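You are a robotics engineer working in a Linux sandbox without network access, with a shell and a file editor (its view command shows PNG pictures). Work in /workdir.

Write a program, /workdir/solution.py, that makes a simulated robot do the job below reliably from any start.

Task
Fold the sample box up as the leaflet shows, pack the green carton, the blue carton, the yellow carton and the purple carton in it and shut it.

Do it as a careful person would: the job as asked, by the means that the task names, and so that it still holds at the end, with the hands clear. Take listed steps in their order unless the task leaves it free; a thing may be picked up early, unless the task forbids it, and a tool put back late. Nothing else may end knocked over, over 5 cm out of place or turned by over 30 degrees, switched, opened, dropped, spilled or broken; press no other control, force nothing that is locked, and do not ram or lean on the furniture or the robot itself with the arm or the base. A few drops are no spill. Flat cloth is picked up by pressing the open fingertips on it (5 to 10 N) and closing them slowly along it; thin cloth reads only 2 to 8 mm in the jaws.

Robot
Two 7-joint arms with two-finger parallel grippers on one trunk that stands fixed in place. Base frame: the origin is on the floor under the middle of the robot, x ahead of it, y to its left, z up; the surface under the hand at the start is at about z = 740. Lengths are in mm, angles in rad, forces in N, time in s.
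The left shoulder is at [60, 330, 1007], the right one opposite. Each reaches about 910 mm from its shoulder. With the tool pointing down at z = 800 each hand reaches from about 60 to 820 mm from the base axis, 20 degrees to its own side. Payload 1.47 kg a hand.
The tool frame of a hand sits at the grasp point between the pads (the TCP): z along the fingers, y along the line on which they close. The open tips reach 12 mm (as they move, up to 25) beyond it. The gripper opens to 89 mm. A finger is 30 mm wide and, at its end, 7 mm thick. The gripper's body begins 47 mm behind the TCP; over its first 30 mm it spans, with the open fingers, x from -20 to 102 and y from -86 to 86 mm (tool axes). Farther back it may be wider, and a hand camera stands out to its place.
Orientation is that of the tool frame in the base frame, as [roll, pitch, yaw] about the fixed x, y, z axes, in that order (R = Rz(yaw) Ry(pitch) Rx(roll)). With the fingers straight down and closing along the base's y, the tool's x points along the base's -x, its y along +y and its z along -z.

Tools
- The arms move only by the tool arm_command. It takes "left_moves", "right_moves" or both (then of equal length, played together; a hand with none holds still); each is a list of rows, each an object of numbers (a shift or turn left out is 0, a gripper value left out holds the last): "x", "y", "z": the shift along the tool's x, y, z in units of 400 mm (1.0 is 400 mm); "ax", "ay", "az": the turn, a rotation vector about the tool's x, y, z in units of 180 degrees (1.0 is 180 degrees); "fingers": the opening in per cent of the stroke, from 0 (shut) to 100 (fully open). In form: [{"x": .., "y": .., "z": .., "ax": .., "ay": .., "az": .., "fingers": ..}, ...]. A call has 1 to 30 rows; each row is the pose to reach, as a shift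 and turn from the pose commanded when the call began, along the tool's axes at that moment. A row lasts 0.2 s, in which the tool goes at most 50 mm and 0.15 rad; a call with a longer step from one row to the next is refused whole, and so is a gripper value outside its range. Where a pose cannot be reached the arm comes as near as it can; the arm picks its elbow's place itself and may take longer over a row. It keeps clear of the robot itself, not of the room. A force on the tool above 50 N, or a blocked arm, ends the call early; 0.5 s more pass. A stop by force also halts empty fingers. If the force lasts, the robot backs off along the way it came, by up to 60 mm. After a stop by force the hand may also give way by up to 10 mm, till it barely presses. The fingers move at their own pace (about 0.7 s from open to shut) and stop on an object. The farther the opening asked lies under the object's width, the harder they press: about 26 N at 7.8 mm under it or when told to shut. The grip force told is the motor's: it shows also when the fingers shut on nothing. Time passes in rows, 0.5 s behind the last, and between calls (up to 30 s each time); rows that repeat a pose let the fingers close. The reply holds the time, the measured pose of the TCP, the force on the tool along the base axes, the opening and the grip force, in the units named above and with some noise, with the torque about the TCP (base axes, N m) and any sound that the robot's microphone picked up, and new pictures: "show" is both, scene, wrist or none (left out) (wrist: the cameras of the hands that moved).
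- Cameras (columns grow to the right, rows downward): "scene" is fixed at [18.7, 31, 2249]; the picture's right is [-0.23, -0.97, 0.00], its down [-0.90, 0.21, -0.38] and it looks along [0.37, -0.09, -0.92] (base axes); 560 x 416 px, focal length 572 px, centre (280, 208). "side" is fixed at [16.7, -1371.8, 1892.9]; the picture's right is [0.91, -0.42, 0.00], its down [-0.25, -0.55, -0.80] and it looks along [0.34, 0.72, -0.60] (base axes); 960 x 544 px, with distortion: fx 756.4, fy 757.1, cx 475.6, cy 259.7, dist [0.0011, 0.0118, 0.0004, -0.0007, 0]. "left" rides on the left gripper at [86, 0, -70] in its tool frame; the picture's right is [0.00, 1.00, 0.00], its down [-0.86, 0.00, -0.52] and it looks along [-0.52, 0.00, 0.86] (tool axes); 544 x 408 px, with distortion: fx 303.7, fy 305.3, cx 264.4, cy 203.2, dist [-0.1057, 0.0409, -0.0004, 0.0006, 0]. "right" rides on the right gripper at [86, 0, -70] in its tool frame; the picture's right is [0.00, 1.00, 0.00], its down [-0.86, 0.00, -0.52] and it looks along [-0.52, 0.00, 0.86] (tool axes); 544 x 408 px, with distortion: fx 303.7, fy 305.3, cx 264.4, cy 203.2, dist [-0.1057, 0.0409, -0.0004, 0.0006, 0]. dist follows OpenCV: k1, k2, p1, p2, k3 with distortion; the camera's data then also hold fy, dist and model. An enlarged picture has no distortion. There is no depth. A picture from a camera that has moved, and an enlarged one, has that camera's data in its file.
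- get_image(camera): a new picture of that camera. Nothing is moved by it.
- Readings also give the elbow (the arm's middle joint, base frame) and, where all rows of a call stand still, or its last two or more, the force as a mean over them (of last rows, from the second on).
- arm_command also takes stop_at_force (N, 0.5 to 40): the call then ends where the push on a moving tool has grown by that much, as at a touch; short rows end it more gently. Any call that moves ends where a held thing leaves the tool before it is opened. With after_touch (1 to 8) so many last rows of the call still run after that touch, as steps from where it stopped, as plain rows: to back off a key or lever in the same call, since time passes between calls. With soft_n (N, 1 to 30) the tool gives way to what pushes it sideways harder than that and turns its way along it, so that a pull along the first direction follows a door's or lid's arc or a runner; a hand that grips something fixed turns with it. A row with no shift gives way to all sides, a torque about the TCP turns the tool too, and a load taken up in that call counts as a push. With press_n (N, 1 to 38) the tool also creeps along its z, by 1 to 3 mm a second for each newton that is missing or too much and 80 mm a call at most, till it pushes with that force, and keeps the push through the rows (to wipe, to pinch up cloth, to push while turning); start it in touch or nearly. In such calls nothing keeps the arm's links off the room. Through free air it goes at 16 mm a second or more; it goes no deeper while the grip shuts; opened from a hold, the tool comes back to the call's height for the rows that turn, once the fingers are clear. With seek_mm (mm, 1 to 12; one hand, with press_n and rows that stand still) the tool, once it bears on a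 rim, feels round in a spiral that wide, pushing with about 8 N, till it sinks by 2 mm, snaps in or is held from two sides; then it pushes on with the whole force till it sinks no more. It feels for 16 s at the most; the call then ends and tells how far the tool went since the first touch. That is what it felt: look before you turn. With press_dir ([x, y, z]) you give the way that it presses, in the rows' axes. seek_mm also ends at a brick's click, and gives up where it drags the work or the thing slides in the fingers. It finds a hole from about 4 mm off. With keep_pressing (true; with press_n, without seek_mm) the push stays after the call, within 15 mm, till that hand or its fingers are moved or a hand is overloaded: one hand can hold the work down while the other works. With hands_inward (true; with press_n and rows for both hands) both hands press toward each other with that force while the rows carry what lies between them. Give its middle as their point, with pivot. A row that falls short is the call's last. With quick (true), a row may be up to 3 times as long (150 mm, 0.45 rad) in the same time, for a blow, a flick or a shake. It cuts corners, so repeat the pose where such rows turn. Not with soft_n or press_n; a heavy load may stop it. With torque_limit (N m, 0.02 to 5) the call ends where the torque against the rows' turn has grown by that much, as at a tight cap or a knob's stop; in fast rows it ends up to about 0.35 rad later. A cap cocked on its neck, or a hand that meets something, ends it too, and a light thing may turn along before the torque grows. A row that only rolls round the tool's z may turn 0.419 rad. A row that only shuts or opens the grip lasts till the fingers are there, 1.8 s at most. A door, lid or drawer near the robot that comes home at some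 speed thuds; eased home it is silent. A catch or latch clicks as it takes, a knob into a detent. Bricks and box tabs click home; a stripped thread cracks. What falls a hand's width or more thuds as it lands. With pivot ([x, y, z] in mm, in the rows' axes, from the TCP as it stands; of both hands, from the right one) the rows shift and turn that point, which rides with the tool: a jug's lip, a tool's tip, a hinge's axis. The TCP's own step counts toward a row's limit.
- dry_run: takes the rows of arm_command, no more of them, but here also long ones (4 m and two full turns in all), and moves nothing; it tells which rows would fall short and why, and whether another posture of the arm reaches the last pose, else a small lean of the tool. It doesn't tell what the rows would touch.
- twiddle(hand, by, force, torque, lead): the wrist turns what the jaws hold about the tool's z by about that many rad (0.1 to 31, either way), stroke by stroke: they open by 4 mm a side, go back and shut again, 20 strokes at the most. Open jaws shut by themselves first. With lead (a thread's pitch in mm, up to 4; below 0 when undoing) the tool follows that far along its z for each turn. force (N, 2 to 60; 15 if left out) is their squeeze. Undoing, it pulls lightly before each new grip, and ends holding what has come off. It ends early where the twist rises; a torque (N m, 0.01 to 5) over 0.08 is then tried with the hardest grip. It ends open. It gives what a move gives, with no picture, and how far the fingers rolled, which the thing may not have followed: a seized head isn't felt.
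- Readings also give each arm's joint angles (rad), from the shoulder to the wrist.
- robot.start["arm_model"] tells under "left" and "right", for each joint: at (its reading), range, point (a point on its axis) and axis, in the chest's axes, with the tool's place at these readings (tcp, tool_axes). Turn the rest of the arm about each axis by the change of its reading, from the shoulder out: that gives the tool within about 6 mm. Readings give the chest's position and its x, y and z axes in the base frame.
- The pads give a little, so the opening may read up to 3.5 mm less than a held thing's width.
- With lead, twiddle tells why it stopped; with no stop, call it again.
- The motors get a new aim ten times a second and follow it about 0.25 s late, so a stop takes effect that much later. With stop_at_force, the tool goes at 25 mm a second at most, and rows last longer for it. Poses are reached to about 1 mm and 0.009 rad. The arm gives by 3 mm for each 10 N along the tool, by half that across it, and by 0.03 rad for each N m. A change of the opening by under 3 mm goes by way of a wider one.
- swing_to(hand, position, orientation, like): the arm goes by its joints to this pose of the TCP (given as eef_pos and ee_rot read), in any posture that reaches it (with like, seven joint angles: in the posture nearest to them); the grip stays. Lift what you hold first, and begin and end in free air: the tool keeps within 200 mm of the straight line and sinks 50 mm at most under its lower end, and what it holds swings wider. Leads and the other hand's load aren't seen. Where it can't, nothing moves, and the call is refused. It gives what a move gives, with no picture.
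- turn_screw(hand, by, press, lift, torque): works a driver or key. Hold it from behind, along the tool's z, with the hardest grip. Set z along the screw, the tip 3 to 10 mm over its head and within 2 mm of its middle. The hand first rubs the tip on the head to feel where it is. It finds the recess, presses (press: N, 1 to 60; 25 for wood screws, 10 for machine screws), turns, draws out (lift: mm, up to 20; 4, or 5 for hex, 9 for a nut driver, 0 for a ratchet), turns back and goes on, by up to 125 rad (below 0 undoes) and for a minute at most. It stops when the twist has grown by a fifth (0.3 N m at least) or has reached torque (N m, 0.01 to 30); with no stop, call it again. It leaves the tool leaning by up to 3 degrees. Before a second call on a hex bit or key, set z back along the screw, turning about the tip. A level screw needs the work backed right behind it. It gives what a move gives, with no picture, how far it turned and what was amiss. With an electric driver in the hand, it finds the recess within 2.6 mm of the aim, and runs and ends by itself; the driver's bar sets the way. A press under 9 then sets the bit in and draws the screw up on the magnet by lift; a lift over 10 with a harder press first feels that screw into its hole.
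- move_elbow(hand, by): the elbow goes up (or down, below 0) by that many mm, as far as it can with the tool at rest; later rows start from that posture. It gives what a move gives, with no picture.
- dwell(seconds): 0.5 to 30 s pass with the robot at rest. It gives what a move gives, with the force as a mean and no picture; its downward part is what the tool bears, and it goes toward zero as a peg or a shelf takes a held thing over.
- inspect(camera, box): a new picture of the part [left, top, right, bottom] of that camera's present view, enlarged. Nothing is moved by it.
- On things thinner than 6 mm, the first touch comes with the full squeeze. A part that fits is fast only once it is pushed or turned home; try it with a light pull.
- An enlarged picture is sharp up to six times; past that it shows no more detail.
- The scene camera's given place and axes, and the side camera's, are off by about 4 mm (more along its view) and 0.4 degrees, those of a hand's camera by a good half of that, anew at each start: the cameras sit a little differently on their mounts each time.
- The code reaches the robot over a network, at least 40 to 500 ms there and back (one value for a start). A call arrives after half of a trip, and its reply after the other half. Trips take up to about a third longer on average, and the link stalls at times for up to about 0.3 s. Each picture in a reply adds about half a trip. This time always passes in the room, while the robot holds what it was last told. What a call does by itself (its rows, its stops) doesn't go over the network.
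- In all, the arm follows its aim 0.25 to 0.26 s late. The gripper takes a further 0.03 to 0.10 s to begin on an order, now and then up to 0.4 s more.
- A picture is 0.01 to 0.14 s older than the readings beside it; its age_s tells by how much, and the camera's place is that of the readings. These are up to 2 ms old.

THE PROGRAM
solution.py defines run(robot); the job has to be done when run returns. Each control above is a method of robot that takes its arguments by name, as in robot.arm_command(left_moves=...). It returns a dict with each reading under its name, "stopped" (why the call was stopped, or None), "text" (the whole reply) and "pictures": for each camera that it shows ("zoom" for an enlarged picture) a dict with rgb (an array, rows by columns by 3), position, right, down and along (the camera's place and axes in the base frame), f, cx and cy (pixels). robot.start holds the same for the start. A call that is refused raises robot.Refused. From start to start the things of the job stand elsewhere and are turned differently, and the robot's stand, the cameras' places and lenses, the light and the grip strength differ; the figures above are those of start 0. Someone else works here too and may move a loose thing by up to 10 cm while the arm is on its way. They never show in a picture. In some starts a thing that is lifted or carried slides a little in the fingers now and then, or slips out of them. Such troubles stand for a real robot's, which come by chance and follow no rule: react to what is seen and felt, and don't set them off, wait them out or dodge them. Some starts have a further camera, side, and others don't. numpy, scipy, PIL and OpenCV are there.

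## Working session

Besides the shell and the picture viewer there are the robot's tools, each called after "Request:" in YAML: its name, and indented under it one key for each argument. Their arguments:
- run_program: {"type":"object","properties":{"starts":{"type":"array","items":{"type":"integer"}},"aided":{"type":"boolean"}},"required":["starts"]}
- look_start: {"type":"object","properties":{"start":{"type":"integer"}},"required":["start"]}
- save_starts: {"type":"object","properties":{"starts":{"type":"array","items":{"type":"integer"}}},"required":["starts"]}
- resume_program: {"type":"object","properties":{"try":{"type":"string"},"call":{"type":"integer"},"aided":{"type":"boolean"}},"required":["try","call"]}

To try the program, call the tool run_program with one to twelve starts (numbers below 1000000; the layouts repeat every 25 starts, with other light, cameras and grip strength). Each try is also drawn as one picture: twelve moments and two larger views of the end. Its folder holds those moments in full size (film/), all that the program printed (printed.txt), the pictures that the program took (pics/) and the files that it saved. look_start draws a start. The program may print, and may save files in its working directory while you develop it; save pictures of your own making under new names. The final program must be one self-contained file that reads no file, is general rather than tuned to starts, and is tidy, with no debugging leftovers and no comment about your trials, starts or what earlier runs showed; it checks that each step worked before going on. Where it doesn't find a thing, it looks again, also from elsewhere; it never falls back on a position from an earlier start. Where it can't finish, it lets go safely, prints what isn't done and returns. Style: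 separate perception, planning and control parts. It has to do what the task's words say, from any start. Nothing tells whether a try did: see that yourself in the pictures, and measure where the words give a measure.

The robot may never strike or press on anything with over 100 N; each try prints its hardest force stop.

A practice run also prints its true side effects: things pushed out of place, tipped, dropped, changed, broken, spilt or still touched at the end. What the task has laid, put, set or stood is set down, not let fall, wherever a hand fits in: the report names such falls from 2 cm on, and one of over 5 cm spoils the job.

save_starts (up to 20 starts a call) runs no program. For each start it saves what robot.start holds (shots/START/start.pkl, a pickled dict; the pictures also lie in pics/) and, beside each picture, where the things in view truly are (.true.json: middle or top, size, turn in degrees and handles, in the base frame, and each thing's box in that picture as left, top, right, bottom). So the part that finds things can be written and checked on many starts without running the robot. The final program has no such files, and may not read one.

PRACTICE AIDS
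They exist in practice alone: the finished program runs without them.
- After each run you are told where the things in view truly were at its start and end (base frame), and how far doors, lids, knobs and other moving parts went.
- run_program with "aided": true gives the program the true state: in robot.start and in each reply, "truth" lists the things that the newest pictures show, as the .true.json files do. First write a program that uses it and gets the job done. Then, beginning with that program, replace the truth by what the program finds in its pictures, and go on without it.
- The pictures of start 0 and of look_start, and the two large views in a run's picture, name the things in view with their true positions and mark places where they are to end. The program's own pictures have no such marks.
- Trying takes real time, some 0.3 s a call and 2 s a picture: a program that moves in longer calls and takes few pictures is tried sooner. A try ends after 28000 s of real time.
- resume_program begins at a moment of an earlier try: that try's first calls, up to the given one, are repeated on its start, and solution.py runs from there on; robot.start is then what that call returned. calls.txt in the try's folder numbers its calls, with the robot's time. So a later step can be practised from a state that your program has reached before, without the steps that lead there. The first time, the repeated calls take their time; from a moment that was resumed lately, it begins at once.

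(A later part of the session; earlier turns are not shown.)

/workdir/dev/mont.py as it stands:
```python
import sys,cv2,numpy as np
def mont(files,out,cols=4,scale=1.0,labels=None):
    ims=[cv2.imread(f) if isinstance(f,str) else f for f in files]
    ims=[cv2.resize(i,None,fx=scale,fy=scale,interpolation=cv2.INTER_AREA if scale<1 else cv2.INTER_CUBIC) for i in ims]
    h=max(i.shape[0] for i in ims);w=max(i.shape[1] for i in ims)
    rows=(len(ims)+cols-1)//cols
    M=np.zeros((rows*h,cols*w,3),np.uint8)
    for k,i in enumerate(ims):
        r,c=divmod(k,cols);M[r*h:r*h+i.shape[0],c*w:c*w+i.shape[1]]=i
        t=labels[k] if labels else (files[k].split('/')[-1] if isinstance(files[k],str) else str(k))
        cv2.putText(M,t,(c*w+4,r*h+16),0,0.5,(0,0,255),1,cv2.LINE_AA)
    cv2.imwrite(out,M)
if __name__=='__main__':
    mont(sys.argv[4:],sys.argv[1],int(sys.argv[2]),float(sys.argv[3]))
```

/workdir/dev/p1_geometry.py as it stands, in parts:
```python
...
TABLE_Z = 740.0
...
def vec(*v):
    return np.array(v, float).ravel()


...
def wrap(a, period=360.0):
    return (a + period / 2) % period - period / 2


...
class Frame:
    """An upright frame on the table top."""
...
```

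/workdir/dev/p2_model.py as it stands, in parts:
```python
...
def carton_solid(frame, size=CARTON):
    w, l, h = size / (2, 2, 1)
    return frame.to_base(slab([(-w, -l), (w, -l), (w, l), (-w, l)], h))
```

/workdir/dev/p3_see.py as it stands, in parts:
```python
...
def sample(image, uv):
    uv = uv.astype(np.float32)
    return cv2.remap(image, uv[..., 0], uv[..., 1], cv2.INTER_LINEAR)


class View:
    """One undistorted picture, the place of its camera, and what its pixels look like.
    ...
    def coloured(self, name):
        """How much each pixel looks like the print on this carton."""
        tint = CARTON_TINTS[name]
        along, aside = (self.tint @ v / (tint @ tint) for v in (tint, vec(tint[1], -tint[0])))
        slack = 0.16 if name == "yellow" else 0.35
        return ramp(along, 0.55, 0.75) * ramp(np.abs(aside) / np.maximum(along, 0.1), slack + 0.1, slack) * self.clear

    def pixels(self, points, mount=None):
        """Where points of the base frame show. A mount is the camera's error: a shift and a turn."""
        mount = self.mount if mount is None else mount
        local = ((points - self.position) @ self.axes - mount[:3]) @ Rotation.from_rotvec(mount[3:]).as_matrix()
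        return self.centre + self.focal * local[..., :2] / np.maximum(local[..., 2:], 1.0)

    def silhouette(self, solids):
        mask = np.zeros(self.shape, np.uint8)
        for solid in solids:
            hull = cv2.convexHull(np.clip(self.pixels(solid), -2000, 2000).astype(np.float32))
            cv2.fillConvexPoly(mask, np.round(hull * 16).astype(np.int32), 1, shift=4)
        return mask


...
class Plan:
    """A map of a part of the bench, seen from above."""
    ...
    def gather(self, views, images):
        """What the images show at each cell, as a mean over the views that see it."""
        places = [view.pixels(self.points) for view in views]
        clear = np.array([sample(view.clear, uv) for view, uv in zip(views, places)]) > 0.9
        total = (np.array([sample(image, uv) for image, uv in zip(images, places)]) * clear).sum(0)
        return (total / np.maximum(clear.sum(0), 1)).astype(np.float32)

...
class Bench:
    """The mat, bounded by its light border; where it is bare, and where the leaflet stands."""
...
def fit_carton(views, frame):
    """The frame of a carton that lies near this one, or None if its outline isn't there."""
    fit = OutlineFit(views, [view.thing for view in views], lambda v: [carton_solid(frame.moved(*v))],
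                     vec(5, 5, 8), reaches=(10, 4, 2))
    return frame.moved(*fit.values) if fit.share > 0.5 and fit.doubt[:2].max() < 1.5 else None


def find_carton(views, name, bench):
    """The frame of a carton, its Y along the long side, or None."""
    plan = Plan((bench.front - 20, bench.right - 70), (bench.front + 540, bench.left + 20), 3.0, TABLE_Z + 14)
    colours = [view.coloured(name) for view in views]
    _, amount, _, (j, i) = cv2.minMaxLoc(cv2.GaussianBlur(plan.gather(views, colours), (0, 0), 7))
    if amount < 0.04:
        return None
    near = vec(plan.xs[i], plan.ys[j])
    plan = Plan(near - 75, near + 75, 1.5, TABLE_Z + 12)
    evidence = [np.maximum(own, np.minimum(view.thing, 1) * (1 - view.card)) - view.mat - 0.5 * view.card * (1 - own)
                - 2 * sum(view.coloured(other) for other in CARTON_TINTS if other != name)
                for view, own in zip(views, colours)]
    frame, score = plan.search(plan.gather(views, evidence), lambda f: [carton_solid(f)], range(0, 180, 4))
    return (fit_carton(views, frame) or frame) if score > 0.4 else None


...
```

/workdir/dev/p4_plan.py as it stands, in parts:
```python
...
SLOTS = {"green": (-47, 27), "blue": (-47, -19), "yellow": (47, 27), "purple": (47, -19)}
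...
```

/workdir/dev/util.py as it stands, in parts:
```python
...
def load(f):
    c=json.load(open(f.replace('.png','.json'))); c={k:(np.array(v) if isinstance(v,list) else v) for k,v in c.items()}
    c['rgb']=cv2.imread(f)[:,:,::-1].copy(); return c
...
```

Request:
run_program:
  starts: [0,21,15]
  aided: true

```text
start 0: the program ran to its end; ended at 654 s after 277 calls; force stops 0; side effects: none; picture: runs/045_start0/film.png
truly, at the start (base frame, mm): sample box middle [542.0, 40.0, 742.0], turned 166.0 degrees; green carton middle [721.0, 269.0, 750.0], turned -174.0 degrees; sample box inside top [541.0, 38.0, 743.0], turned 166.0 degrees; blue carton middle [690.0, 185.0, 750.0], turned -108.0 degrees; yellow carton middle [402.0, -325.0, 750.0], turned 160.0 degrees; purple carton middle [534.0, -446.0, 750.0], turned 95.0 degrees; sample box lid flap middle [490.0, -169.0, 742.0], turned to -0.0 degrees (shut 90.0, open 0.0); sample box right lid wing middle [394.0, -78.0, 742.0], turned to 0.0 degrees (shut 90.0, open 0.0); sample box lid middle [506.0, -104.0, 742.0], turned to 0.0 degrees (shut 90.0, open 0.0); sample box back wall middle [523.0, -35.0, 742.0], turned to -0.0 degrees (shut 90.0, open 0.0); sample box right back ear middle [403.0, -4.0, 742.0], turned to 0.0 degrees (shut 90.0, open 0.0); sample box left lid wing middle [616.0, -134.0, 742.0], turned to 0.0 degrees (shut 90.0, open 0.0); sample box left back ear middle [643.0, -64.0, 742.0], turned to 0.0 degrees (shut 90.0, open 0.0); sample box right side middle [421.0, 70.0, 742.0], turned to -0.0 degrees (shut 90.0, open 0.0); sample box left side middle [662.0, 10.0, 742.0], turned to -0.0 degrees (shut 90.0, open 0.0); sample box front wall middle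 [560.0, 114.0, 742.0], turned to -0.0 degrees (shut 90.0, open 0.0)
truly, at the end (base frame, mm): sample box middle [439.0, -16.0, 741.0], turned -93.0 degrees; green carton middle [469.0, 31.0, 753.0], turned 176.0 degrees; sample box inside top [441.0, -17.0, 743.0], turned -93.0 degrees; blue carton middle [422.0, 33.0, 753.0], turned 177.0 degrees; yellow carton middle [464.0, -64.0, 753.0], turned 177.0 degrees; purple carton middle [418.0, -61.0, 753.0], turned -4.0 degrees; sample box right lid wing middle [439.0, -118.0, 764.0], turned to 93.1 degrees (shut 90.0, open 0.0); sample box right side middle [433.0, -123.0, 759.0], turned to 90.1 degrees (shut 90.0, open 0.0); sample box right back ear middle [490.0, -106.0, 759.0], turned to 91.2 degrees (shut 90.0, open 0.0); sample box left side middle [446.0, 90.0, 759.0], turned to 90.1 degrees (shut 90.0, open 0.0); sample box left lid wing middle [450.0, 85.0, 764.0], turned to 91.6 degrees (shut 90.0, open 0.0); black plug middle [514.0, -582.0, 746.0], turned 177.0 degrees; sample box left back ear middle [500.0, 66.0, 759.0], turned to 89.2 degrees (shut 90.0, open 0.0); green plug middle [477.0, -582.0, 746.0], turned 177.0 degrees; sample box right front ear middle [379.0, -98.0, 759.0], turned to 89.4 degrees (shut 90.0, open 0.0); blue plug middle [551.0, -594.0, 746.0], turned 177.0 degrees
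truly, parts that move: sample box lid flap turns from 90 (shut) to 0 (open) degrees: -0 at the start, -11.1 to 115.7 on the way, 85.1 at the end; sample box right lid wing turns from 90 (shut) to 0 (open) degrees: 0 at the start, 0 to 158 on the way, 93.1 at the end; sample box lid turns from 90 (shut) to 0 (open) degrees: 0 at the start, -0.1 to 93.8 on the way, 93.8 at the end; sample box back wall turns from 90 (shut) to 0 (open) degrees: -0 at the start, -0 to 90.8 on the way, 86.3 at the end; sample box right back ear turns from 90 (shut) to 0 (open) degrees: 0 at the start, -77.2 to 172 on the way, 91.2 at the end; sample box left lid wing turns from 90 (shut) to 0 (open) degrees: 0 at the start, 0 to 156.5 on the way, 91.6 at the end; sample box left back ear turns from 90 (shut) to 0 (open) degrees: 0 at the start, -75.8 to 170.5 on the way, 89.2 at the end; sample box right side turns from 90 (shut) to 0 (open) degrees: -0 at the start, -0 to 159.9 on the way, 90.1 at the end
The box is folded, packed and shut.

start 21: the program ran to its end; ended at 750 s after 272 calls; force stops 0; side effects: none; picture: runs/045_start21/film.png
truly, at the start (base frame, mm): sample box middle [392.0, 76.0, 742.0], turned 161.0 degrees; green carton middle [610.0, 322.0, 750.0], turned -50.0 degrees; sample box inside top [392.0, 75.0, 743.0], turned 161.0 degrees; blue carton middle [366.0, 302.0, 750.0], turned -175.0 degrees; yellow carton middle [521.0, -268.0, 750.0], turned -91.0 degrees; purple carton middle [319.0, -286.0, 750.0], turned -29.0 degrees; sample box inner wall middle [430.0, 188.0, 742.0], turned to 0.0 degrees (shut 90.0, open 0.0); sample box wall top middle [424.0, 169.0, 742.0], turned to 0.0 degrees (shut 90.0, open 0.0); sample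 box front wall middle [417.0, 149.0, 742.0], turned to -0.0 degrees (shut 90.0, open 0.0); box leaflet middle [749.0, -64.0, 873.0], turned -87.0 degrees; sample box left lid wing middle [453.0, -103.0, 742.0], turned to 0.0 degrees (shut 90.0, open 0.0); sample box left front ear middle [534.0, 110.0, 742.0], turned to -0.0 degrees (shut 90.0, open 0.0); sample box right front ear middle [300.0, 189.0, 742.0], turned to -0.0 degrees (shut 90.0, open 0.0); sample box left back ear middle [486.0, -35.0, 742.0], turned to 0.0 degrees (shut 90.0, open 0.0); sample box left side middle [510.0, 37.0, 742.0], turned to -0.0 degrees (shut 90.0, open 0.0); sample box right side middle [275.0, 116.0, 742.0], turned to -0.0 degrees (shut 90.0, open 0.0)
truly, at the end (base frame, mm): sample box middle [319.0, -17.0, 741.0], turned -91.0 degrees; green carton middle [349.0, 32.0, 753.0], turned 180.0 degrees; sample box inside top [321.0, -17.0, 743.0], turned -91.0 degrees; blue carton middle [299.0, 31.0, 753.0], turned 180.0 degrees; yellow carton middle [347.0, -64.0, 753.0], turned 179.0 degrees; purple carton middle [300.0, -63.0, 753.0], turned 179.0 degrees; yellow plug middle [438.0, -506.0, 746.0], turned 177.0 degrees; blue plug middle [401.0, -494.0, 746.0], turned 177.0 degrees; black plug middle [364.0, -482.0, 746.0], turned 177.0 degrees; green plug middle [327.0, -482.0, 746.0], turned 177.0 degrees; sample box right back ear middle [373.0, -104.0, 759.0], turned to 92.6 degrees (shut 90.0, open 0.0); sample box right lid wing middle [323.0, -118.0, 763.0], turned to 95.0 degrees (shut 90.0, open 0.0); sample box right side middle [318.0, -123.0, 759.0], turned to 90.2 degrees (shut 90.0, open 0.0); sample box left back ear middle [376.0, 69.0, 759.0], turned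 to 89.2 degrees (shut 90.0, open 0.0); red plug middle [290.0, -506.0, 746.0], turned 177.0 degrees; sample box left lid wing middle [325.0, 85.0, 763.0], turned to 92.6 degrees (shut 90.0, open 0.0)
truly, parts that move: sample box inner wall turns from 90 (shut) to 0 (open) degrees: 0 at the start, -0.1 to 110.3 on the way, 85.8 at the end; sample box wall top turns from 90 (shut) to 0 (open) degrees: 0 at the start, 0 to 98.5 on the way, 93 at the end; sample box front wall turns from 90 (shut) to 0 (open) degrees: -0 at the start, -0 to 91.9 on the way, 89.1 at the end; sample box left lid wing turns from 90 (shut) to 0 (open) degrees: 0 at the start, 0 to 158.1 on the way, 92.6 at the end; sample box left front ear turns from 90 (shut) to 0 (open) degrees: -0 at the start, -76.2 to 172 on the way, 89.4 at the end; sample box right front ear turns from 90 (shut) to 0 (open) degrees: -0 at the start, -78.9 to 169.7 on the way, 89.4 at the end; sample box left back ear turns from 90 (shut) to 0 (open) degrees: 0 at the start, -76.1 to 172 on the way, 89.2 at the end; sample box left side turns from 90 (shut) to 0 (open) degrees: -0 at the start, -0 to 159.6 on the way, 90.4 at the end
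The box is folded, packed and shut.

start 15: the program ran to its end; ended at 29 s after 17 calls; force stops 0; side effects: none; picture: runs/045_start15/film.png
truly, at the start (base frame, mm): sample box middle [600.0, -101.0, 742.0], turned -136.0 degrees; green carton middle [594.0, 247.0, 750.0], turned 14.0 degrees; sample box inside top [601.0, -102.0, 743.0], turned -136.0 degrees; blue carton middle [502.0, 130.0, 750.0], turned -5.0 degrees; yellow carton middle [457.0, -274.0, 750.0], turned -105.0 degrees; purple carton middle [789.0, -338.0, 750.0], turned 101.0 degrees; sample box right front ear middle [458.0, -132.0, 742.0], turned to -0.0 degrees (shut 90.0, open 0.0); sample box right side middle [511.0, -188.0, 742.0], turned to -0.0 degrees (shut 90.0, open 0.0); sample box right back ear middle [564.0, -242.0, 742.0], turned to 0.0 degrees (shut 90.0, open 0.0); sample box right lid wing middle [623.0, -289.0, 742.0], turned to 0.0 degrees (shut 90.0, open 0.0); sample box inner wall middle [518.0, -17.0, 742.0], turned to 0.0 degrees (shut 90.0, open 0.0); sample box front wall middle [547.0, -46.0, 742.0], turned to -0.0 degrees (shut 90.0, open 0.0); sample box wall top middle [532.0, -31.0, 742.0], turned to 0.0 degrees (shut 90.0, open 0.0); sample box back wall middle [654.0, -156.0, 742.0], turned to -0.0 degrees (shut 90.0, open 0.0); sample box left front ear middle [635.0, 40.0, 742.0], turned to -0.0 degrees (shut 90.0, open 0.0)
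truly, at the end (base frame, mm): sample box middle [600.0, -101.0, 742.0], turned -136.0 degrees; green carton middle [594.0, 247.0, 750.0], turned 14.0 degrees; sample box inside top [601.0, -102.0, 743.0], turned -136.0 degrees; blue carton middle [502.0, 130.0, 750.0], turned -5.0 degrees; yellow carton middle [457.0, -274.0, 750.0], turned -105.0 degrees; purple carton middle [789.0, -338.0, 750.0], turned 101.0 degrees; sample box right back ear middle [564.0, -242.0, 742.0], turned to 0.0 degrees (shut 90.0, open 0.0); sample box right lid wing middle [623.0, -289.0, 742.0], turned to 0.0 degrees (shut 90.0, open 0.0); sample box right side middle [511.0, -188.0, 742.0], turned to -0.0 degrees (shut 90.0, open 0.0); sample box right front ear middle [458.0, -132.0, 742.0], turned to -0.0 degrees (shut 90.0, open 0.0); sample box back wall middle [654.0, -156.0, 742.0], turned to -0.0 degrees (shut 90.0, open 0.0); sample box lid middle [703.0, -207.0, 742.0], turned to 0.0 degrees (shut 90.0, open 0.0); sample box lid flap middle [750.0, -256.0, 742.0], turned to -0.0 degrees (shut 90.0, open 0.0); green plug middle [527.0, -582.0, 746.0], turned 177.0 degrees; black plug middle [564.0, -582.0, 746.0], turned 177.0 degrees; white plug middle [453.0, -594.0, 746.0], turned 177.0 degrees
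truly, parts that move: sample box right front ear turns from 90 (shut) to 0 (open) degrees: -0 at the start, -0 to -0 on the way, -0 at the end; sample box right side turns from 90 (shut) to 0 (open) degrees: -0 at the start, -0 to -0 on the way, -0 at the end; sample box right back ear turns from 90 (shut) to 0 (open) degrees: 0 at the start, 0 to 0 on the way, 0 at the end; sample box right lid wing turns from 90 (shut) to 0 (open) degrees: 0 at the start, 0 to 0 on the way, 0 at the end; sample box inner wall turns from 90 (shut) to 0 (open) degrees: 0 at the start, 0 to 0 on the way, 0 at the end; sample box front wall turns from 90 (shut) to 0 (open) degrees: -0 at the start, -0 to -0 on the way, -0 at the end; sample box wall top turns from 90 (shut) to 0 (open) degrees: 0 at the start, 0 to 0 on the way, 0 at the end; sample box back wall turns from 90 (shut) to 0 (open) degrees: -0 at the start, -0 to -0 on the way, -0 at the end
retry take_stock  1 t 11.6
Could not find the box and the cartons: it was not seen to work.
Not done: find the box and the cartons; lay the blank out at the front of the bench; fold the right side up; fold the left side up; fold the left ears in; fold the right ears in; roll the front wall into its slots; fold the back wall up; fold the flap; fold the right wing; fold the left wing; pack the green carton; pack the blue carton; pack the yellow carton; pack the purple carton; shut the lid.
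```

View /workdir/runs/045_start0/film.png

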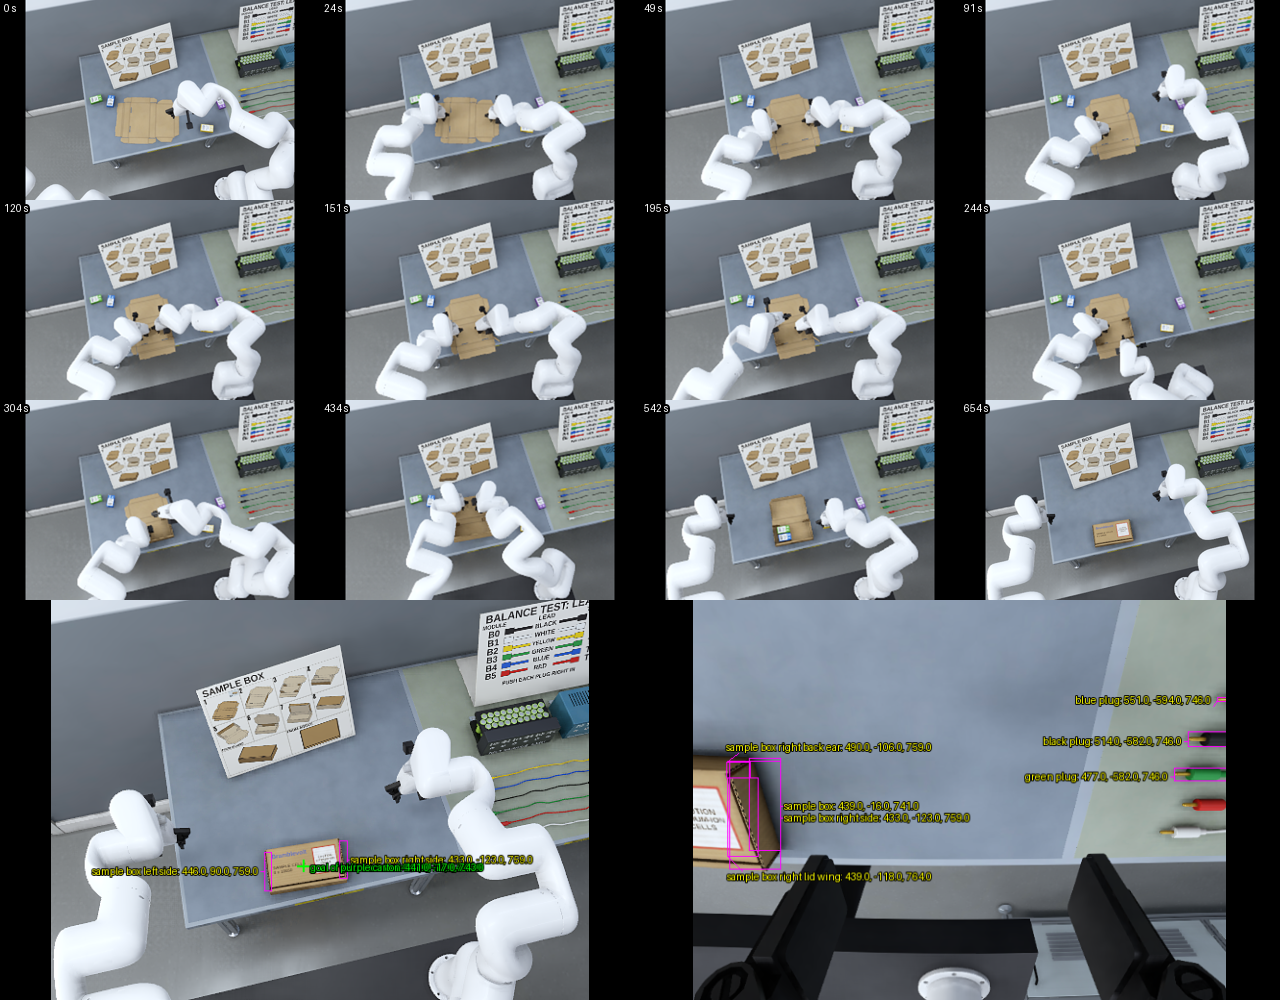

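```bash
cd /workdir; grep -v '  \. ' runs/045_start0/log.txt | cut -c1-200; cat runs/045_start15/log.txt | grep -v '  \. ' | cut -c1-200
```

```text
   0     0 STEP take_stock  0
   8    12 SEE ok at 542 41 166.3 moved [-2.1  1.4  1.3] err [-0.4 -1.4  0.4] n 482 sh 0.79 st 0.003 db 0.16 
   8    12 FIND green ('722 272 4', array([ 0.8,  3.1, -1.7]), (750.0, 0))
   8    12 FIND blue ('689 187 71', array([-0.8,  1.5, -0.9]), (750.0, 0))
   8    12 FIND yellow ('402 -327 159', array([-0.3, -1.8, -0.9]), (750.0, 0))
   8    12 FIND purple ('535 -449 95', array([ 0.6, -3.4, -0. ]), (750.0, 0))
   8    12 BENCH front 349.5 left 343 right -477 back 786
   8    12 STEP lay_out  0
  16    36 SEE ok at 463 9 234.8 moved [ 2.5  2.2 -0.2] err [-3.1  0.1  0. ] n 191 sh 0.93 st 0.000 db 0.18 
  24    55 SEE ok at 446 -23 270.4 moved [-0.4 -2.9  0.4] err [2.9 0.  0.2] n 113 sh 0.56 st 0.000 db 0.29 
  38    83 SEE ok at 446 -20 270.3 moved [-0.3  3.4 -0.2] err [-0.3 -0.4  0.1] n 1213 sh 0.87 st 0.001 db 0.06 
  38    83 STEP fold_side right 0
  44    97 SEE ok at 446 -20 270.2 moved [ 0.1 -0.2 -0.1] err [-0.5 -0.9 -0. ] n 139 sh 0.92 st 0.000 db 0.19 
  52   125 SEE ok at 447 -18 270.3 moved [1.  1.7 0.2] err [-0.3 -0.7  0.2] n 188 sh 0.96 st 0.002 db 0.20 rs=92/94 rbe=-40/? rfe=-41/?
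  52   125 STEP fold_side left 0
  59   140 SEE ok at 448 -17 270.4 moved [0.6 0.6 0. ] err [-0.5 -0.6  0.2] n 120 sh 0.85 st 0.001 db 0.20 
  67   168 SEE ok at 448 -19 270.3 moved [ 0.9 -1.1 -0.1] err [-0.8 -0.3  0.1] n 174 sh 0.90 st 0.001 db 0.21 ls=93/94 lbe=-40/? lfe=-42/?
  67   168 STEP fold_ears left 0
  77   195 SEE ok at 448 -18 270.0 moved [-0.2  0.9 -0.3] err [-1.2 -0.8 -0. ] n 139 sh 0.83 st 0.001 db 0.23 ls=94/90
  77   195 STEP fold_ears right 0
  84   209 SEE ok at 448 -19 270.2 moved [ 0.2 -1.3  0.2] err [-0.3 -0.9 -0. ] n 163 sh 0.90 st 0.001 db 0.19 ls=94/90
  94   236 SEE ok at 449 -19 270.4 moved [ 0.5 -0.5  0.2] err [-0.4 -1.1  0.2] n 131 sh 0.96 st 0.001 db 0.20 ls=94/90 rs=89/?
  94   236 STEP fold_front  0
 101   258 SEE ok at 453 -19 271.7 moved [4.2 0.1 1.4] err [-0.2 -0.8  0.1] n 123 sh 0.90 st 0.001 db 0.29 fw=49/50 wt=36/40 iw=10/2 ls=94/89
 111   282   ! heard: click, click
 114   288 SEE ok at 453 -18 271.4 moved [-0.3  0.8 -0.3] err [-1.  -1.1 -0.2] n 150 sh 0.96 st 0.001 db 0.28 fw=90/89
 114   288 STEP fold_back  0
 121   304 SEE ok at 452 -18 271.3 moved [-1.1  0.3 -0.1] err [-1.3 -0.4 -0. ] n 168 sh 0.98 st 0.001 db 0.17 bw=-1/0 lid=1/?
 127   323 SEE ok at 450 -20 270.1 moved [-1.5 -1.6 -1.3] err [-1.1 -0.7  0.1] n 173 sh 0.98 st 0.001 db 0.17 bw=13/14 lid=27/?
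 143   362 STEP fold_flap  0
 146   367 SEE ok at 443 -17 267.6 moved [-7.3  3.1 -2.4] err [-0.6 -0.1  0. ] n 70 sh 0.92 st 0.001 db 0.63 bw=0/11 lid=0/13 fl=53/52
 146   367 STEP fold_wing right 0
 155   396 SEE ok at 444 -17 267.7 moved [ 0.9 -0.7  0.1] err [-0.1 -0.2  0.1] n 86 sh 0.96 st 0.002 db 0.53 bw=0/11 lid=0/13 rw=96/93
 155   396 STEP fold_wing left 0
 161   411 SEE ok at 444 -18 268.0 moved [ 0.6 -0.2  0.3] err [-0.7  0.3  0.4] n 71 sh 0.96 st 0.001 db 0.59 bw=0/11 lid=0/13 lw=-1/2
 169   438 SEE ok at 445 -17 267.9 moved [ 0.7  0.4 -0.1] err [-0.9  0.1  0.3] n 88 sh 0.97 st 0.002 db 0.49 bw=0/11 lid=0/13 lw=96/92
 169   438 STEP pack green 0
 175   453 SEE ok at 444 -17 268.0 moved [-0.8  0.6  0.2] err [-1.3 -0.8  0.2] n 255 sh 0.98 st 0.001 db 0.14 bw=10/12 lid=18/15
 179   462 SHOWS green True ('722 272 4', array([ 0.8,  3.1, -1.7]), (750.0, 0))
 179   462 PICK green left 70.0 ('721 269 7', array([-0. , -0. ,  0.6]), (750.0, 0))
 187   474 SEE ok at 444 -17 268.0 moved [-0.3 -0.1 -0. ] err [-0.9 -0.9 -0. ] n 252 sh 0.99 st 0.001 db 0.14 bw=9/12 lid=18/?
 194   487 SEE ok at 444 -16 268.0 moved [0.3 0.4 0.1] err [-1.6 -0.9  0.1] n 218 sh 0.98 st 0.003 db 0.14 bw=13/12 lid=15/?
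 194   487 SHOWS green True ('473 30 358', array([-0.2, -0.2,  1. ]), (753.0, 0))
 194   487 STEP pack blue 0
 196   491 SHOWS blue True ('689 187 71', array([-0.8,  1.5, -0.9]), (750.0, 0))
 196   491 PICK blue left 70.0 ('691 186 72', array([ 0.7,  0.7, -0. ]), (750.0, 0))
 204   504 SEE ok at 444 -17 268.0 moved [ 0.1 -0.7 -0.1] err [-0.8 -0.7  0.1] n 251 sh 0.98 st 0.004 db 0.15 bw=10/12 lid=17/?
 211   517 SEE ok at 445 -16 268.0 moved [0.2 0.7 0.1] err [-1.6 -0.6  0.1] n 216 sh 0.99 st 0.012 db 0.14 bw=13/12 lid=16/?
 211   517 SHOWS blue True ('427 31 358', array([0.2, 0.3, 0. ]), (753.0, 0))
 211   517 STEP pack yellow 0
 215   526 SHOWS yellow True ('402 -327 159', array([-0.3, -1.8, -0.9]), (750.0, 0))
 215   526 PICK yellow right 70.0 ('402 -325 160', array([-0.3,  0.2,  0.1]), (750.0, 0))
 223   538 SEE ok at 445 -16 267.7 moved [-0.  -0.  -0.3] err [-1.3 -0.5 -0.2] n 269 sh 0.97 st 0.010 db 0.15 bw=13/12 lid=13/?
 230   551 SEE ok at 444 -17 267.8 moved [-0.1 -0.3  0. ] err [-1.1 -0.6 -0.2] n 217 sh 0.99 st 0.017 db 0.15 bw=13/12 lid=15/15
 230   551 SHOWS yellow True ('470 -65 358', array([-1.5,  0.3, -0.2]), (753.0, 0))
 230   551 STEP pack purple 0
 232   556 SHOWS purple True ('535 -449 95', array([ 0.6, -3.4, -0. ]), (750.0, 0))
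 232   556 PICK purple right 70.0 ('533 -446 95', array([-0.5,  0.2, -0.2]), (750.0, 0))
 240   570 SEE ok at 444 -16 267.8 moved [-0.   0.3  0. ] err [-1.3 -0.7 -0.1] n 263 sh 0.94 st 0.013 db 0.14 bw=12/12 lid=14/?
 247   583 SEE ok at 444 -17 267.8 moved [-0.2 -0.4  0. ] err [-1.  -0.9 -0.2] n 216 sh 0.99 st 0.022 db 0.15 bw=12/12 lid=16/15
 247   583 SHOWS purple True ('423 -63 358', array([-2.7,  0. , -0.2]), (753.0, 0))
 247   583 STEP shut  0
 262   625   ! stopped in row 5 (right hand): the held thing left the tool; the commanded pose is now the measured one
 267   631   ! stopped in row 3 (right hand): the held thing left the tool; the commanded pose is now the measured one
 275   649 SEE ok at 439 -15 266.8 moved [-4.8  1.9 -1. ] err [-1.6  0.2  0. ] n 228 sh 0.93 st 0.036 db 0.17 bw=85/86 lid=94/94 fl=53/85
   0     0 STEP take_stock  0
   8    12 SEE ok at 599 -100 -135.8 moved [-1.5  0.4 -0.8] err [-0.1 -2.3  0.2] n 523 sh 0.96 st 0.003 db 0.12 
   8    12 FIND green ('594 246 15', array([ 0.3, -1.2,  0.5]), (750.0, 0))
   8    12 FIND blue None
   8    12 FIND yellow None
   8    12 FIND purple ('788 -337 101', array([-1.2,  1.3,  0.5]), (750.0, 0))
   8    12 NOT DONE take_stock 
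   8    12 STEP take_stock  1
  14    20 SEE ok at 599 -100 -135.9 moved [-1.5  0.4 -0.9] err [ 0.3 -2.1  0. ] n 928 sh 0.96 st 0.003 db 0.09 
  14    20 FIND green ('594 246 14', array([ 0.3, -1.1,  0.4]), (750.0, 0))
  14    20 FIND blue None
  14    20 FIND yellow None
  14    20 FIND purple ('788 -337 102', array([-1. ,  1.3,  1. ]), (750.0, 0))
  14    20 NOT DONE take_stock 
```

```bash
cd /workdir; ls runs/045_start15/pics | head -30; cat dev/lib.py; cat dev/util.py | head -40; python3 dev/mont.py /tmp/m.png 2 1.0 $(ls runs/045_start15/pics/*.png | grep -v 000_ | head -4)
```

```text
000_left.json
000_left.png
000_right.json
000_right.png
000_scene.json
000_scene.png
000_side.json
000_side.png
005_left.json
005_left.png
006_right.json
006_right.png
008_left.json
008_left.png
009_right.json
009_right.png
012_left.json
012_left.png
013_right.json
013_right.png
015_left.json
015_left.png
016_right.json
016_right.png
import sys,json,glob,time,pickle
for f in sorted(glob.glob('/workdir/dev/p[1-6]_*.py')): exec(compile(open(f).read(),f,'exec'))
sys.path.insert(0,'/workdir/dev'); from util import load
np.set_printoptions(precision=1,suppress=True,linewidth=200)
import json,cv2,numpy as np,glob
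def load(f):
    c=json.load(open(f.replace('.png','.json'))); c={k:(np.array(v) if isinstance(v,list) else v) for k,v in c.items()}
    c['rgb']=cv2.imread(f)[:,:,::-1].copy(); return c
def proj(c,P):
    d=np.asarray(P,float)-c['position']; z=d@c['along']; x=d@c['right']/z; y=d@c['down']/z
    if 'dist' in c:
        k1,k2,p1,p2,k3=c['dist']; r2=x*x+y*y; s=1+k1*r2+k2*r2**2+k3*r2**3
        x,y=x*s+2*p1*x*y+p2*(r2+2*x*x),y*s+p1*(r2+2*y*y)+2*p2*x*y
    return np.stack([c['cx']+c['f']*x,c['cy']+c.get('fy',c['f'])*y],-1)
```

View /tmp/m.png

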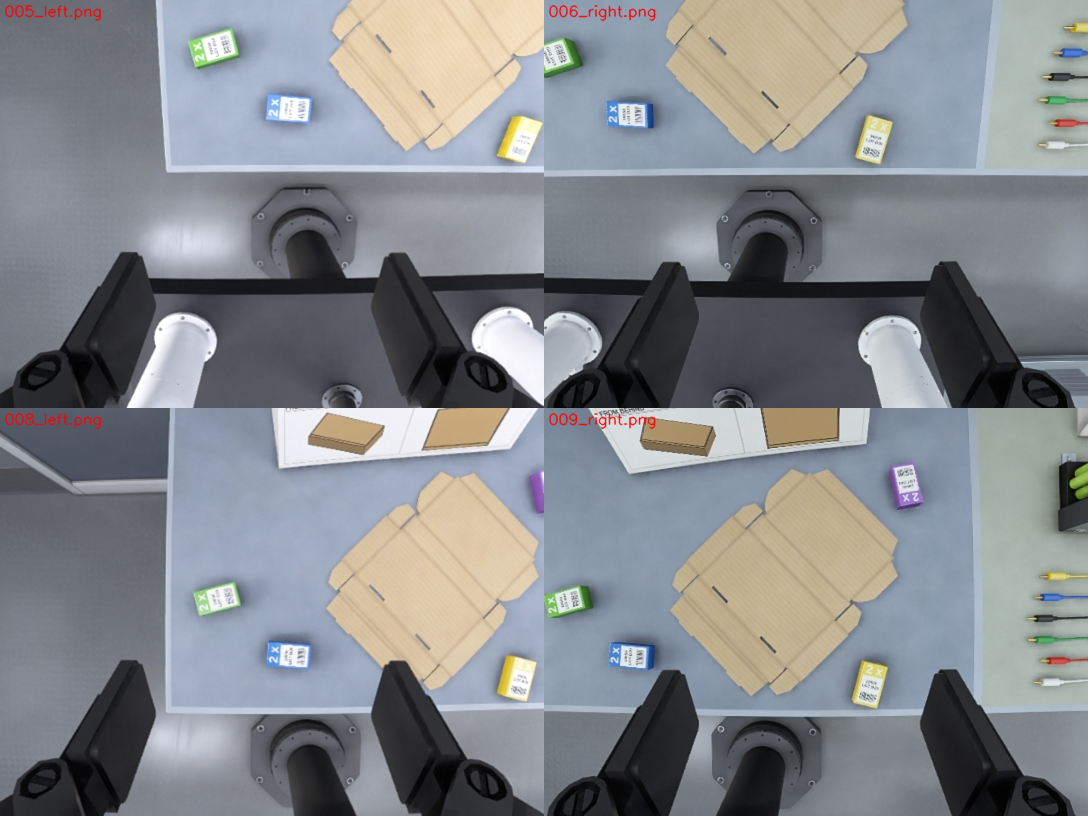

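```bash
cd /workdir; cat >> dev/lib.py <<'EOF'
def run_views(run):
    rec=pickle.load(open(f'/workdir/runs/{run}/rec.pkl','rb')); V={}; T={}
    for r in rec:
        if r[0]=='view':
            _,n,cam,mount,hidden,truth=r; V[n]=(f'/workdir/runs/{run}/pics/{n+1:03d}_{cam}.png',cam,mount,hidden); T[n]=truth
    return rec,V,T
def mk(v): return View(v[1],load(v[0]),v[2],[h.astype(float) for h in v[3]])
EOF
cat > /tmp/a.py <<'EOF'
exec(open('/workdir/dev/lib.py').read())
rec,V,T=run_views('045_start15'); vs=[mk(V[n]) for n in sorted(V)[:4]]
b=Bench(vs); print(b.front,b.left,b.right)
for name in SLOTS:
    plan = Plan((b.front - 20, b.right - 70), (b.front + 540, b.left + 20), 3.0, TABLE_Z + 14)
    colours = [view.coloured(name) for view in vs]
    g=cv2.GaussianBlur(plan.gather(vs, colours), (0, 0), 7)
    _, amount, _, (j, i) = cv2.minMaxLoc(g); print(name,amount,plan.xs[i],plan.ys[j])
    t=[T[n][name+' carton'] for n in T if name+' carton' in T[n]][0]; c=vec(*t['centre'])
    f=Frame(c[0],c[1],t['yaw'])
    for v in vs:
        m=v.silhouette([carton_solid(f)])>0
        if m.sum()<100: continue
        tt=v.tint[m]; k=np.linalg.norm(tt,axis=1); s=tt[k>np.percentile(k,70)]
        print('  ',v.camera,m.sum(),'sat tint',np.round(np.median(s,0),2).tolist(),'own %.2f'%v.coloured(name)[m].mean(),'mat %.2f card %.2f thing %.2f'%(v.mat[m].mean(),v.card[m].mean(),np.minimum(v.thing,1)[m].mean()))
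EOF
python3 /tmp/a.py
```

```text
399.0058549015094 338.1833768311889 -472.439849284962
green 0.18704672157764435 586.0058549015093 267.56015071503793
   left 1650 sat tint [-0.25999999046325684, -0.5600000023841858] own 0.32 mat 0.07 card 0.01 thing 0.68
   right 1661 sat tint [-0.4099999964237213, -0.7300000190734863] own 0.38 mat 0.10 card 0.01 thing 0.66
   left 1189 sat tint [-0.17000000178813934, -0.3799999952316284] own 0.15 mat 0.09 card 0.01 thing 0.68
   right 1474 sat tint [-0.3400000035762787, -0.7400000095367432] own 0.41 mat 0.09 card 0.01 thing 0.78
blue 0.13500013947486877 508.0058549015094 156.56015071503793
   left 1296 sat tint [-0.15000000596046448, 0.17000000178813934] own 0.07 mat 0.26 card 0.00 thing 0.44
   right 1455 sat tint [-0.3700000047683716, 0.30000001192092896] own 0.29 mat 0.17 card 0.00 thing 0.68
   left 1204 sat tint [-0.23000000417232513, 0.23999999463558197] own 0.22 mat 0.26 card 0.00 thing 0.60
   right 1383 sat tint [-0.3700000047683716, 0.33000001311302185] own 0.32 mat 0.18 card 0.00 thing 0.70
yellow 0.24616438150405884 469.0058549015094 -257.43984928496207
   left 1711 sat tint [0.17000000178813934, -0.9700000286102295] own 0.30 mat 0.06 card 0.28 thing 0.69
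   right 1293 sat tint [0.10999999940395355, -0.49000000953674316] own 0.25 mat 0.05 card 0.45 thing 0.74
   left 1627 sat tint [0.18000000715255737, -1.0399999618530273] own 0.28 mat 0.06 card 0.31 thing 0.72
   right 1306 sat tint [0.12999999523162842, -0.6499999761581421] own 0.36 mat 0.05 card 0.33 thing 0.78
purple 0.3505215048789978 769.0058549015093 -326.43984928496207
   left 746 sat tint [0.4699999988079071, 0.5199999809265137] own 0.65 mat 0.02 card 0.00 thing 0.72
   right 1426 sat tint [0.3499999940395355, 0.4099999964237213] own 0.34 mat 0.19 card 0.00 thing 0.73
```

```bash
cd /workdir; cat > /tmp/a.py <<'EOF'
exec(open('/workdir/dev/lib.py').read())
rec,V,T=run_views('045_start15'); vs=[mk(V[n]) for n in sorted(V)[:4]]
rows=[]
for name in SLOTS:
    t=[T[n][name+' carton'] for n in T if name+' carton' in T[n]][0]; c=vec(*t['centre'])
    plan=Plan(c[:2]-60,c[:2]+60,1.0,TABLE_Z+12)
    row=[]
    for v in vs[:2]:
        own=v.coloured(name)
        ev=np.maximum(own, np.minimum(v.thing, 1) * (1 - v.card)) - v.mat - 0.5 * v.card * (1 - own)
        uv=v.pixels(plan.points)
        rgb=np.dstack([v.tint[...,0]*200+128,v.light*200+128,v.tint[...,1]*200+128]).astype(np.float32)
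        row+=[sample(rgb,uv)]+[np.dstack([sample(x.astype(np.float32),uv)]*3) for x in (own*255,v.mat*255,np.minimum(v.thing,1)*255,ev*127+128)]
    rows.append(np.hstack(row))
cv2.imwrite('/tmp/m.png',np.clip(np.vstack(rows),0,255).astype(np.uint8)[...,::-1])
EOF
python3 /tmp/a.py
```

```text
(no output)
```

View /tmp/m.png

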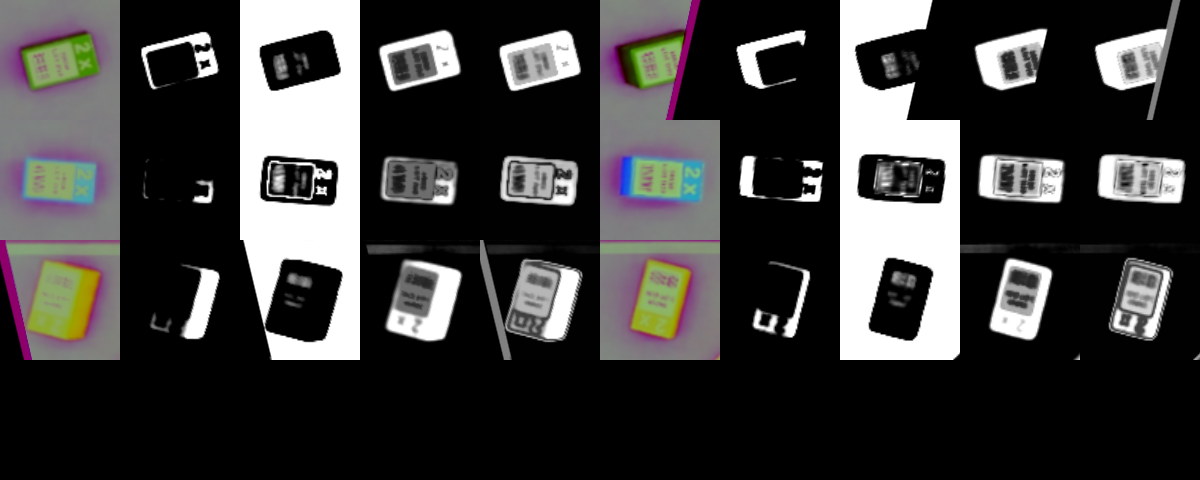

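```bash
cd /workdir; python3 - <<'EOF'
p='dev/p3_see.py'; s=open(p).read()
s=s.replace("""    return (fit_carton(views, frame) or frame) if score > 0.4 else None
""","""    return (score > 0.1 and fit_carton(views, frame)) or (frame if score > 0.4 else None)
""")
open(p,'w').write(s)
EOF
cat > /tmp/a.py <<'EOF'
exec(open('/workdir/dev/lib.py').read())
rec,V,T=run_views('045_start15'); vs=[mk(V[n]) for n in sorted(V)[:4]]
b=Bench(vs)
for name in SLOTS:
    t=[T[n][name+' carton'] for n in T if name+' carton' in T[n]][0]
    c=find_carton(vs,name,b); print(name,c and vec(c.x-t['centre'][0],c.y-t['centre'][1],wrap(c.yaw-t['yaw'],180)))
EOF
python3 /tmp/a.py; grep -v '  \. ' runs/045_start21/log.txt | cut -c1-200 | grep -v 'SHOWS\|FIND' | sed 's/ n [0-9]* sh/ sh/; s/ st 0.0[0-9]* db.....//'
```

```text
green [ 0.3 -1.2  0.5]
blue [-1.3  0.4  1.7]
yellow [-0.4  1.5  0. ]
purple [-1.2  1.3  0.5]
   0     0 STEP take_stock  0
   8    14 SEE ok at 393 78 162.1 moved [ 0.7 -1.6  0.1] err [-0.5 -2.4  0.8] sh 0.80 
   8    14 BENCH front 201.2 left 439 right -369 back 652
   8    14 STEP lay_out  0
  16    42 SEE ok at 347 7 234.4 moved [-1.  -0.1 -0.6] err [ 0.8 -1.9  0.4] sh 0.97 
  24    64 SEE ok at 326 -17 270.1 moved [3.7 3.4 0.1] err [-3.3  1.9  0.1] sh 0.98 
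  38    98 SEE ok at 324 -19 270.2 moved [-1.6 -2.1  0.2] err [-1.3  0.2  0.2] sh 0.98 
  38    98 STEP fold_side right 0
  44   115 SEE ok at 324 -19 270.2 moved [ 0.  -0.1 -0.1] err [-1.1  0.3  0.2] sh 0.97 
  52   146 SEE ok at 325 -18 270.1 moved [ 1.   1.3 -0. ] err [-0.8  0.3  0.1] sh 0.99 rs=95/95 rbe=-43/? rfe=-44/?
  52   146 STEP fold_side left 0
  59   163 SEE ok at 325 -17 270.2 moved [0.2 0.3 0.1] err [-1.1  0.5  0.2] sh 0.97 
  67   195 SEE ok at 326 -19 270.4 moved [ 0.2 -1.4  0.2] err [-1.7  0.3  0.2] sh 0.98 ls=94/94 lbe=-41/? lfe=-43/?
  67   195 STEP fold_ears left 0
  77   224 SEE ok at 325 -17 269.9 moved [-0.6  2.1 -0.5] err [-2.5 -0.4 -0.4] sh 0.74 ls=93/87
  77   224 STEP fold_ears right 0
  84   241 SEE ok at 325 -19 270.5 moved [ 0.3 -2.2  0.6] err [-0.8 -0.3  0.2] sh 0.99 ls=93/87
  94   270 SEE ok at 326 -20 270.7 moved [ 0.2 -1.3  0.2] err [-0.4 -0.3  0.7] sh 0.88 ls=93/87 rs=97/?
  94   270 STEP fold_front  0
 101   295 SEE ok at 331 -21 272.5 moved [ 4.9 -1.   1.8] err [0.4 0.5 0.7] sh 0.84 fw=48/50 wt=37/42 iw=10/2 ls=93/86
 111   323   ! heard: click, click
 114   329 SEE ok at 330 -21 272.3 moved [-0.5  0.5 -0.2] err [-0.7  0.   0.5] sh 0.95 fw=89/89
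 114   329 STEP fold_back  0
 121   348 SEE ok at 328 -20 272.2 moved [-1.8  0.7 -0.1] err [-0.2  0.1  0.3] sh 0.97 bw=1/0 lid=-1/? rs=97/90
 127   368 SEE ok at 327 -21 271.3 moved [-1.2 -1.3 -0.9] err [-0.2  0.1  0.3] sh 0.93 bw=12/14 lid=28/? rs=97/90
 143   411 STEP fold_flap  0
 146   418 SEE ok at 321 -17 269.3 moved [-6.5  4.1 -2. ] err [-1.   0.2  0.3] sh 1.00 bw=0/10 lid=0/11 fl=53/52
 146   418 STEP fold_wing right 0
 155   450 SEE ok at 321 -17 269.3 moved [0.8 0.1 0. ] err [-1.2  0.5  0.3] sh 0.99 bw=0/10 lid=0/11 rw=96/95
 155   450 STEP fold_wing left 0
 161   466 SEE ok at 322 -17 269.4 moved [0.5 0.2 0.1] err [-1.6  1.   0.4] sh 1.00 bw=0/10 lid=0/12 lw=-1/1 rs=97/90
 169   496 SEE ok at 323 -17 269.4 moved [ 0.6 -0.3  0.1] err [-1.4  0.6  0.5] sh 0.97 bw=0/10 lid=0/12 lw=96/93 rs=97/90
 169   496 STEP pack green 0
 173   507 SEE ok at 322 -18 270.0 moved [-0.4 -0.8  0.6] err [-0.2  0.2  0.6] sh 0.92 bw=11/11 lid=14/15 rs=97/90
 177   519 PICK green left 70.0 ('610 323 130', array([0.2, 0.9, 0.2]), (750.0, 0))
 185   536 SEE ok at 322 -17 269.9 moved [ 0.2  0.4 -0. ] err [-0.6  0.4  0.5] sh 0.92 bw=11/11 lid=14/?
 192   551 SEE ok at 322 -16 269.9 moved [-0.1  1.  -0.1] err [-1.6  0.2  0.5] sh 0.88 bw=11/11 lid=15/15
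 192   551 STEP pack blue 0
 194   556 PICK blue left 70.0 ('366 303 6', array([0.3, 1.1, 0.7]), (750.0, 0))
 202   571 SEE ok at 322 -18 270.0 moved [-0.2 -1.2  0.1] err [-0.4  0.   0.6] sh 0.91 bw=11/11 lid=14/?
 205   581   ! stopped in row 11 (left hand): the force on the tool changed by as much as was asked; the commanded pose now lies on the row's line, as far along as the tool got
 209   587 SEE ok at 322 -17 269.9 moved [ 0.2  1.  -0.1] err [-1.3  0.2  0.5] sh 0.89 bw=11/11 lid=14/15
 209   587 STEP pack yellow 0
 213   597 PICK yellow right 70.0 ('520 -267 89', array([-0.6,  1.1,  0.4]), (750.0, 0))
 221   614 SEE ok at 322 -17 269.6 moved [ 0.3  0.1 -0.2] err [-1.3  0.4  0.2] sh 0.87 bw=10/11 lid=16/? rs=97/90
 228   630 SEE ok at 322 -17 269.7 moved [-0.4 -0.3  0.1] err [-1.   0.   0.3] sh 0.87 bw=11/11 lid=15/15 rs=97/90
 228   630 STEP pack purple 0
 230   636 PICK purple right 70.0 ('319 -286 152', array([ 0.1, -0.2,  0.5]), (750.0, 0))
 238   655 SEE ok at 322 -16 269.7 moved [ 0.3  0.4 -0.1] err [-1.4  0.3  0.3] sh 0.84 bw=9/11 lid=17/? rs=97/90
 245   670 SEE ok at 322 -17 269.7 moved [-0.5 -0.5  0.1] err [-1.  -0.1  0.3] sh 0.87 bw=11/11 lid=15/15 rs=97/90
 245   670 STEP shut  0
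 261   718   ! stopped in row 5 (right hand): the held thing left the tool; the commanded pose is now the measured one
 271   746 SEE ok at 320 -16 269.6 moved [-2.2  1.4 -0.1] err [-1.2  0.7  0.2] sh 0.97 bw=87/86 lid=92/94 fl=53/84 rs=97/90
```

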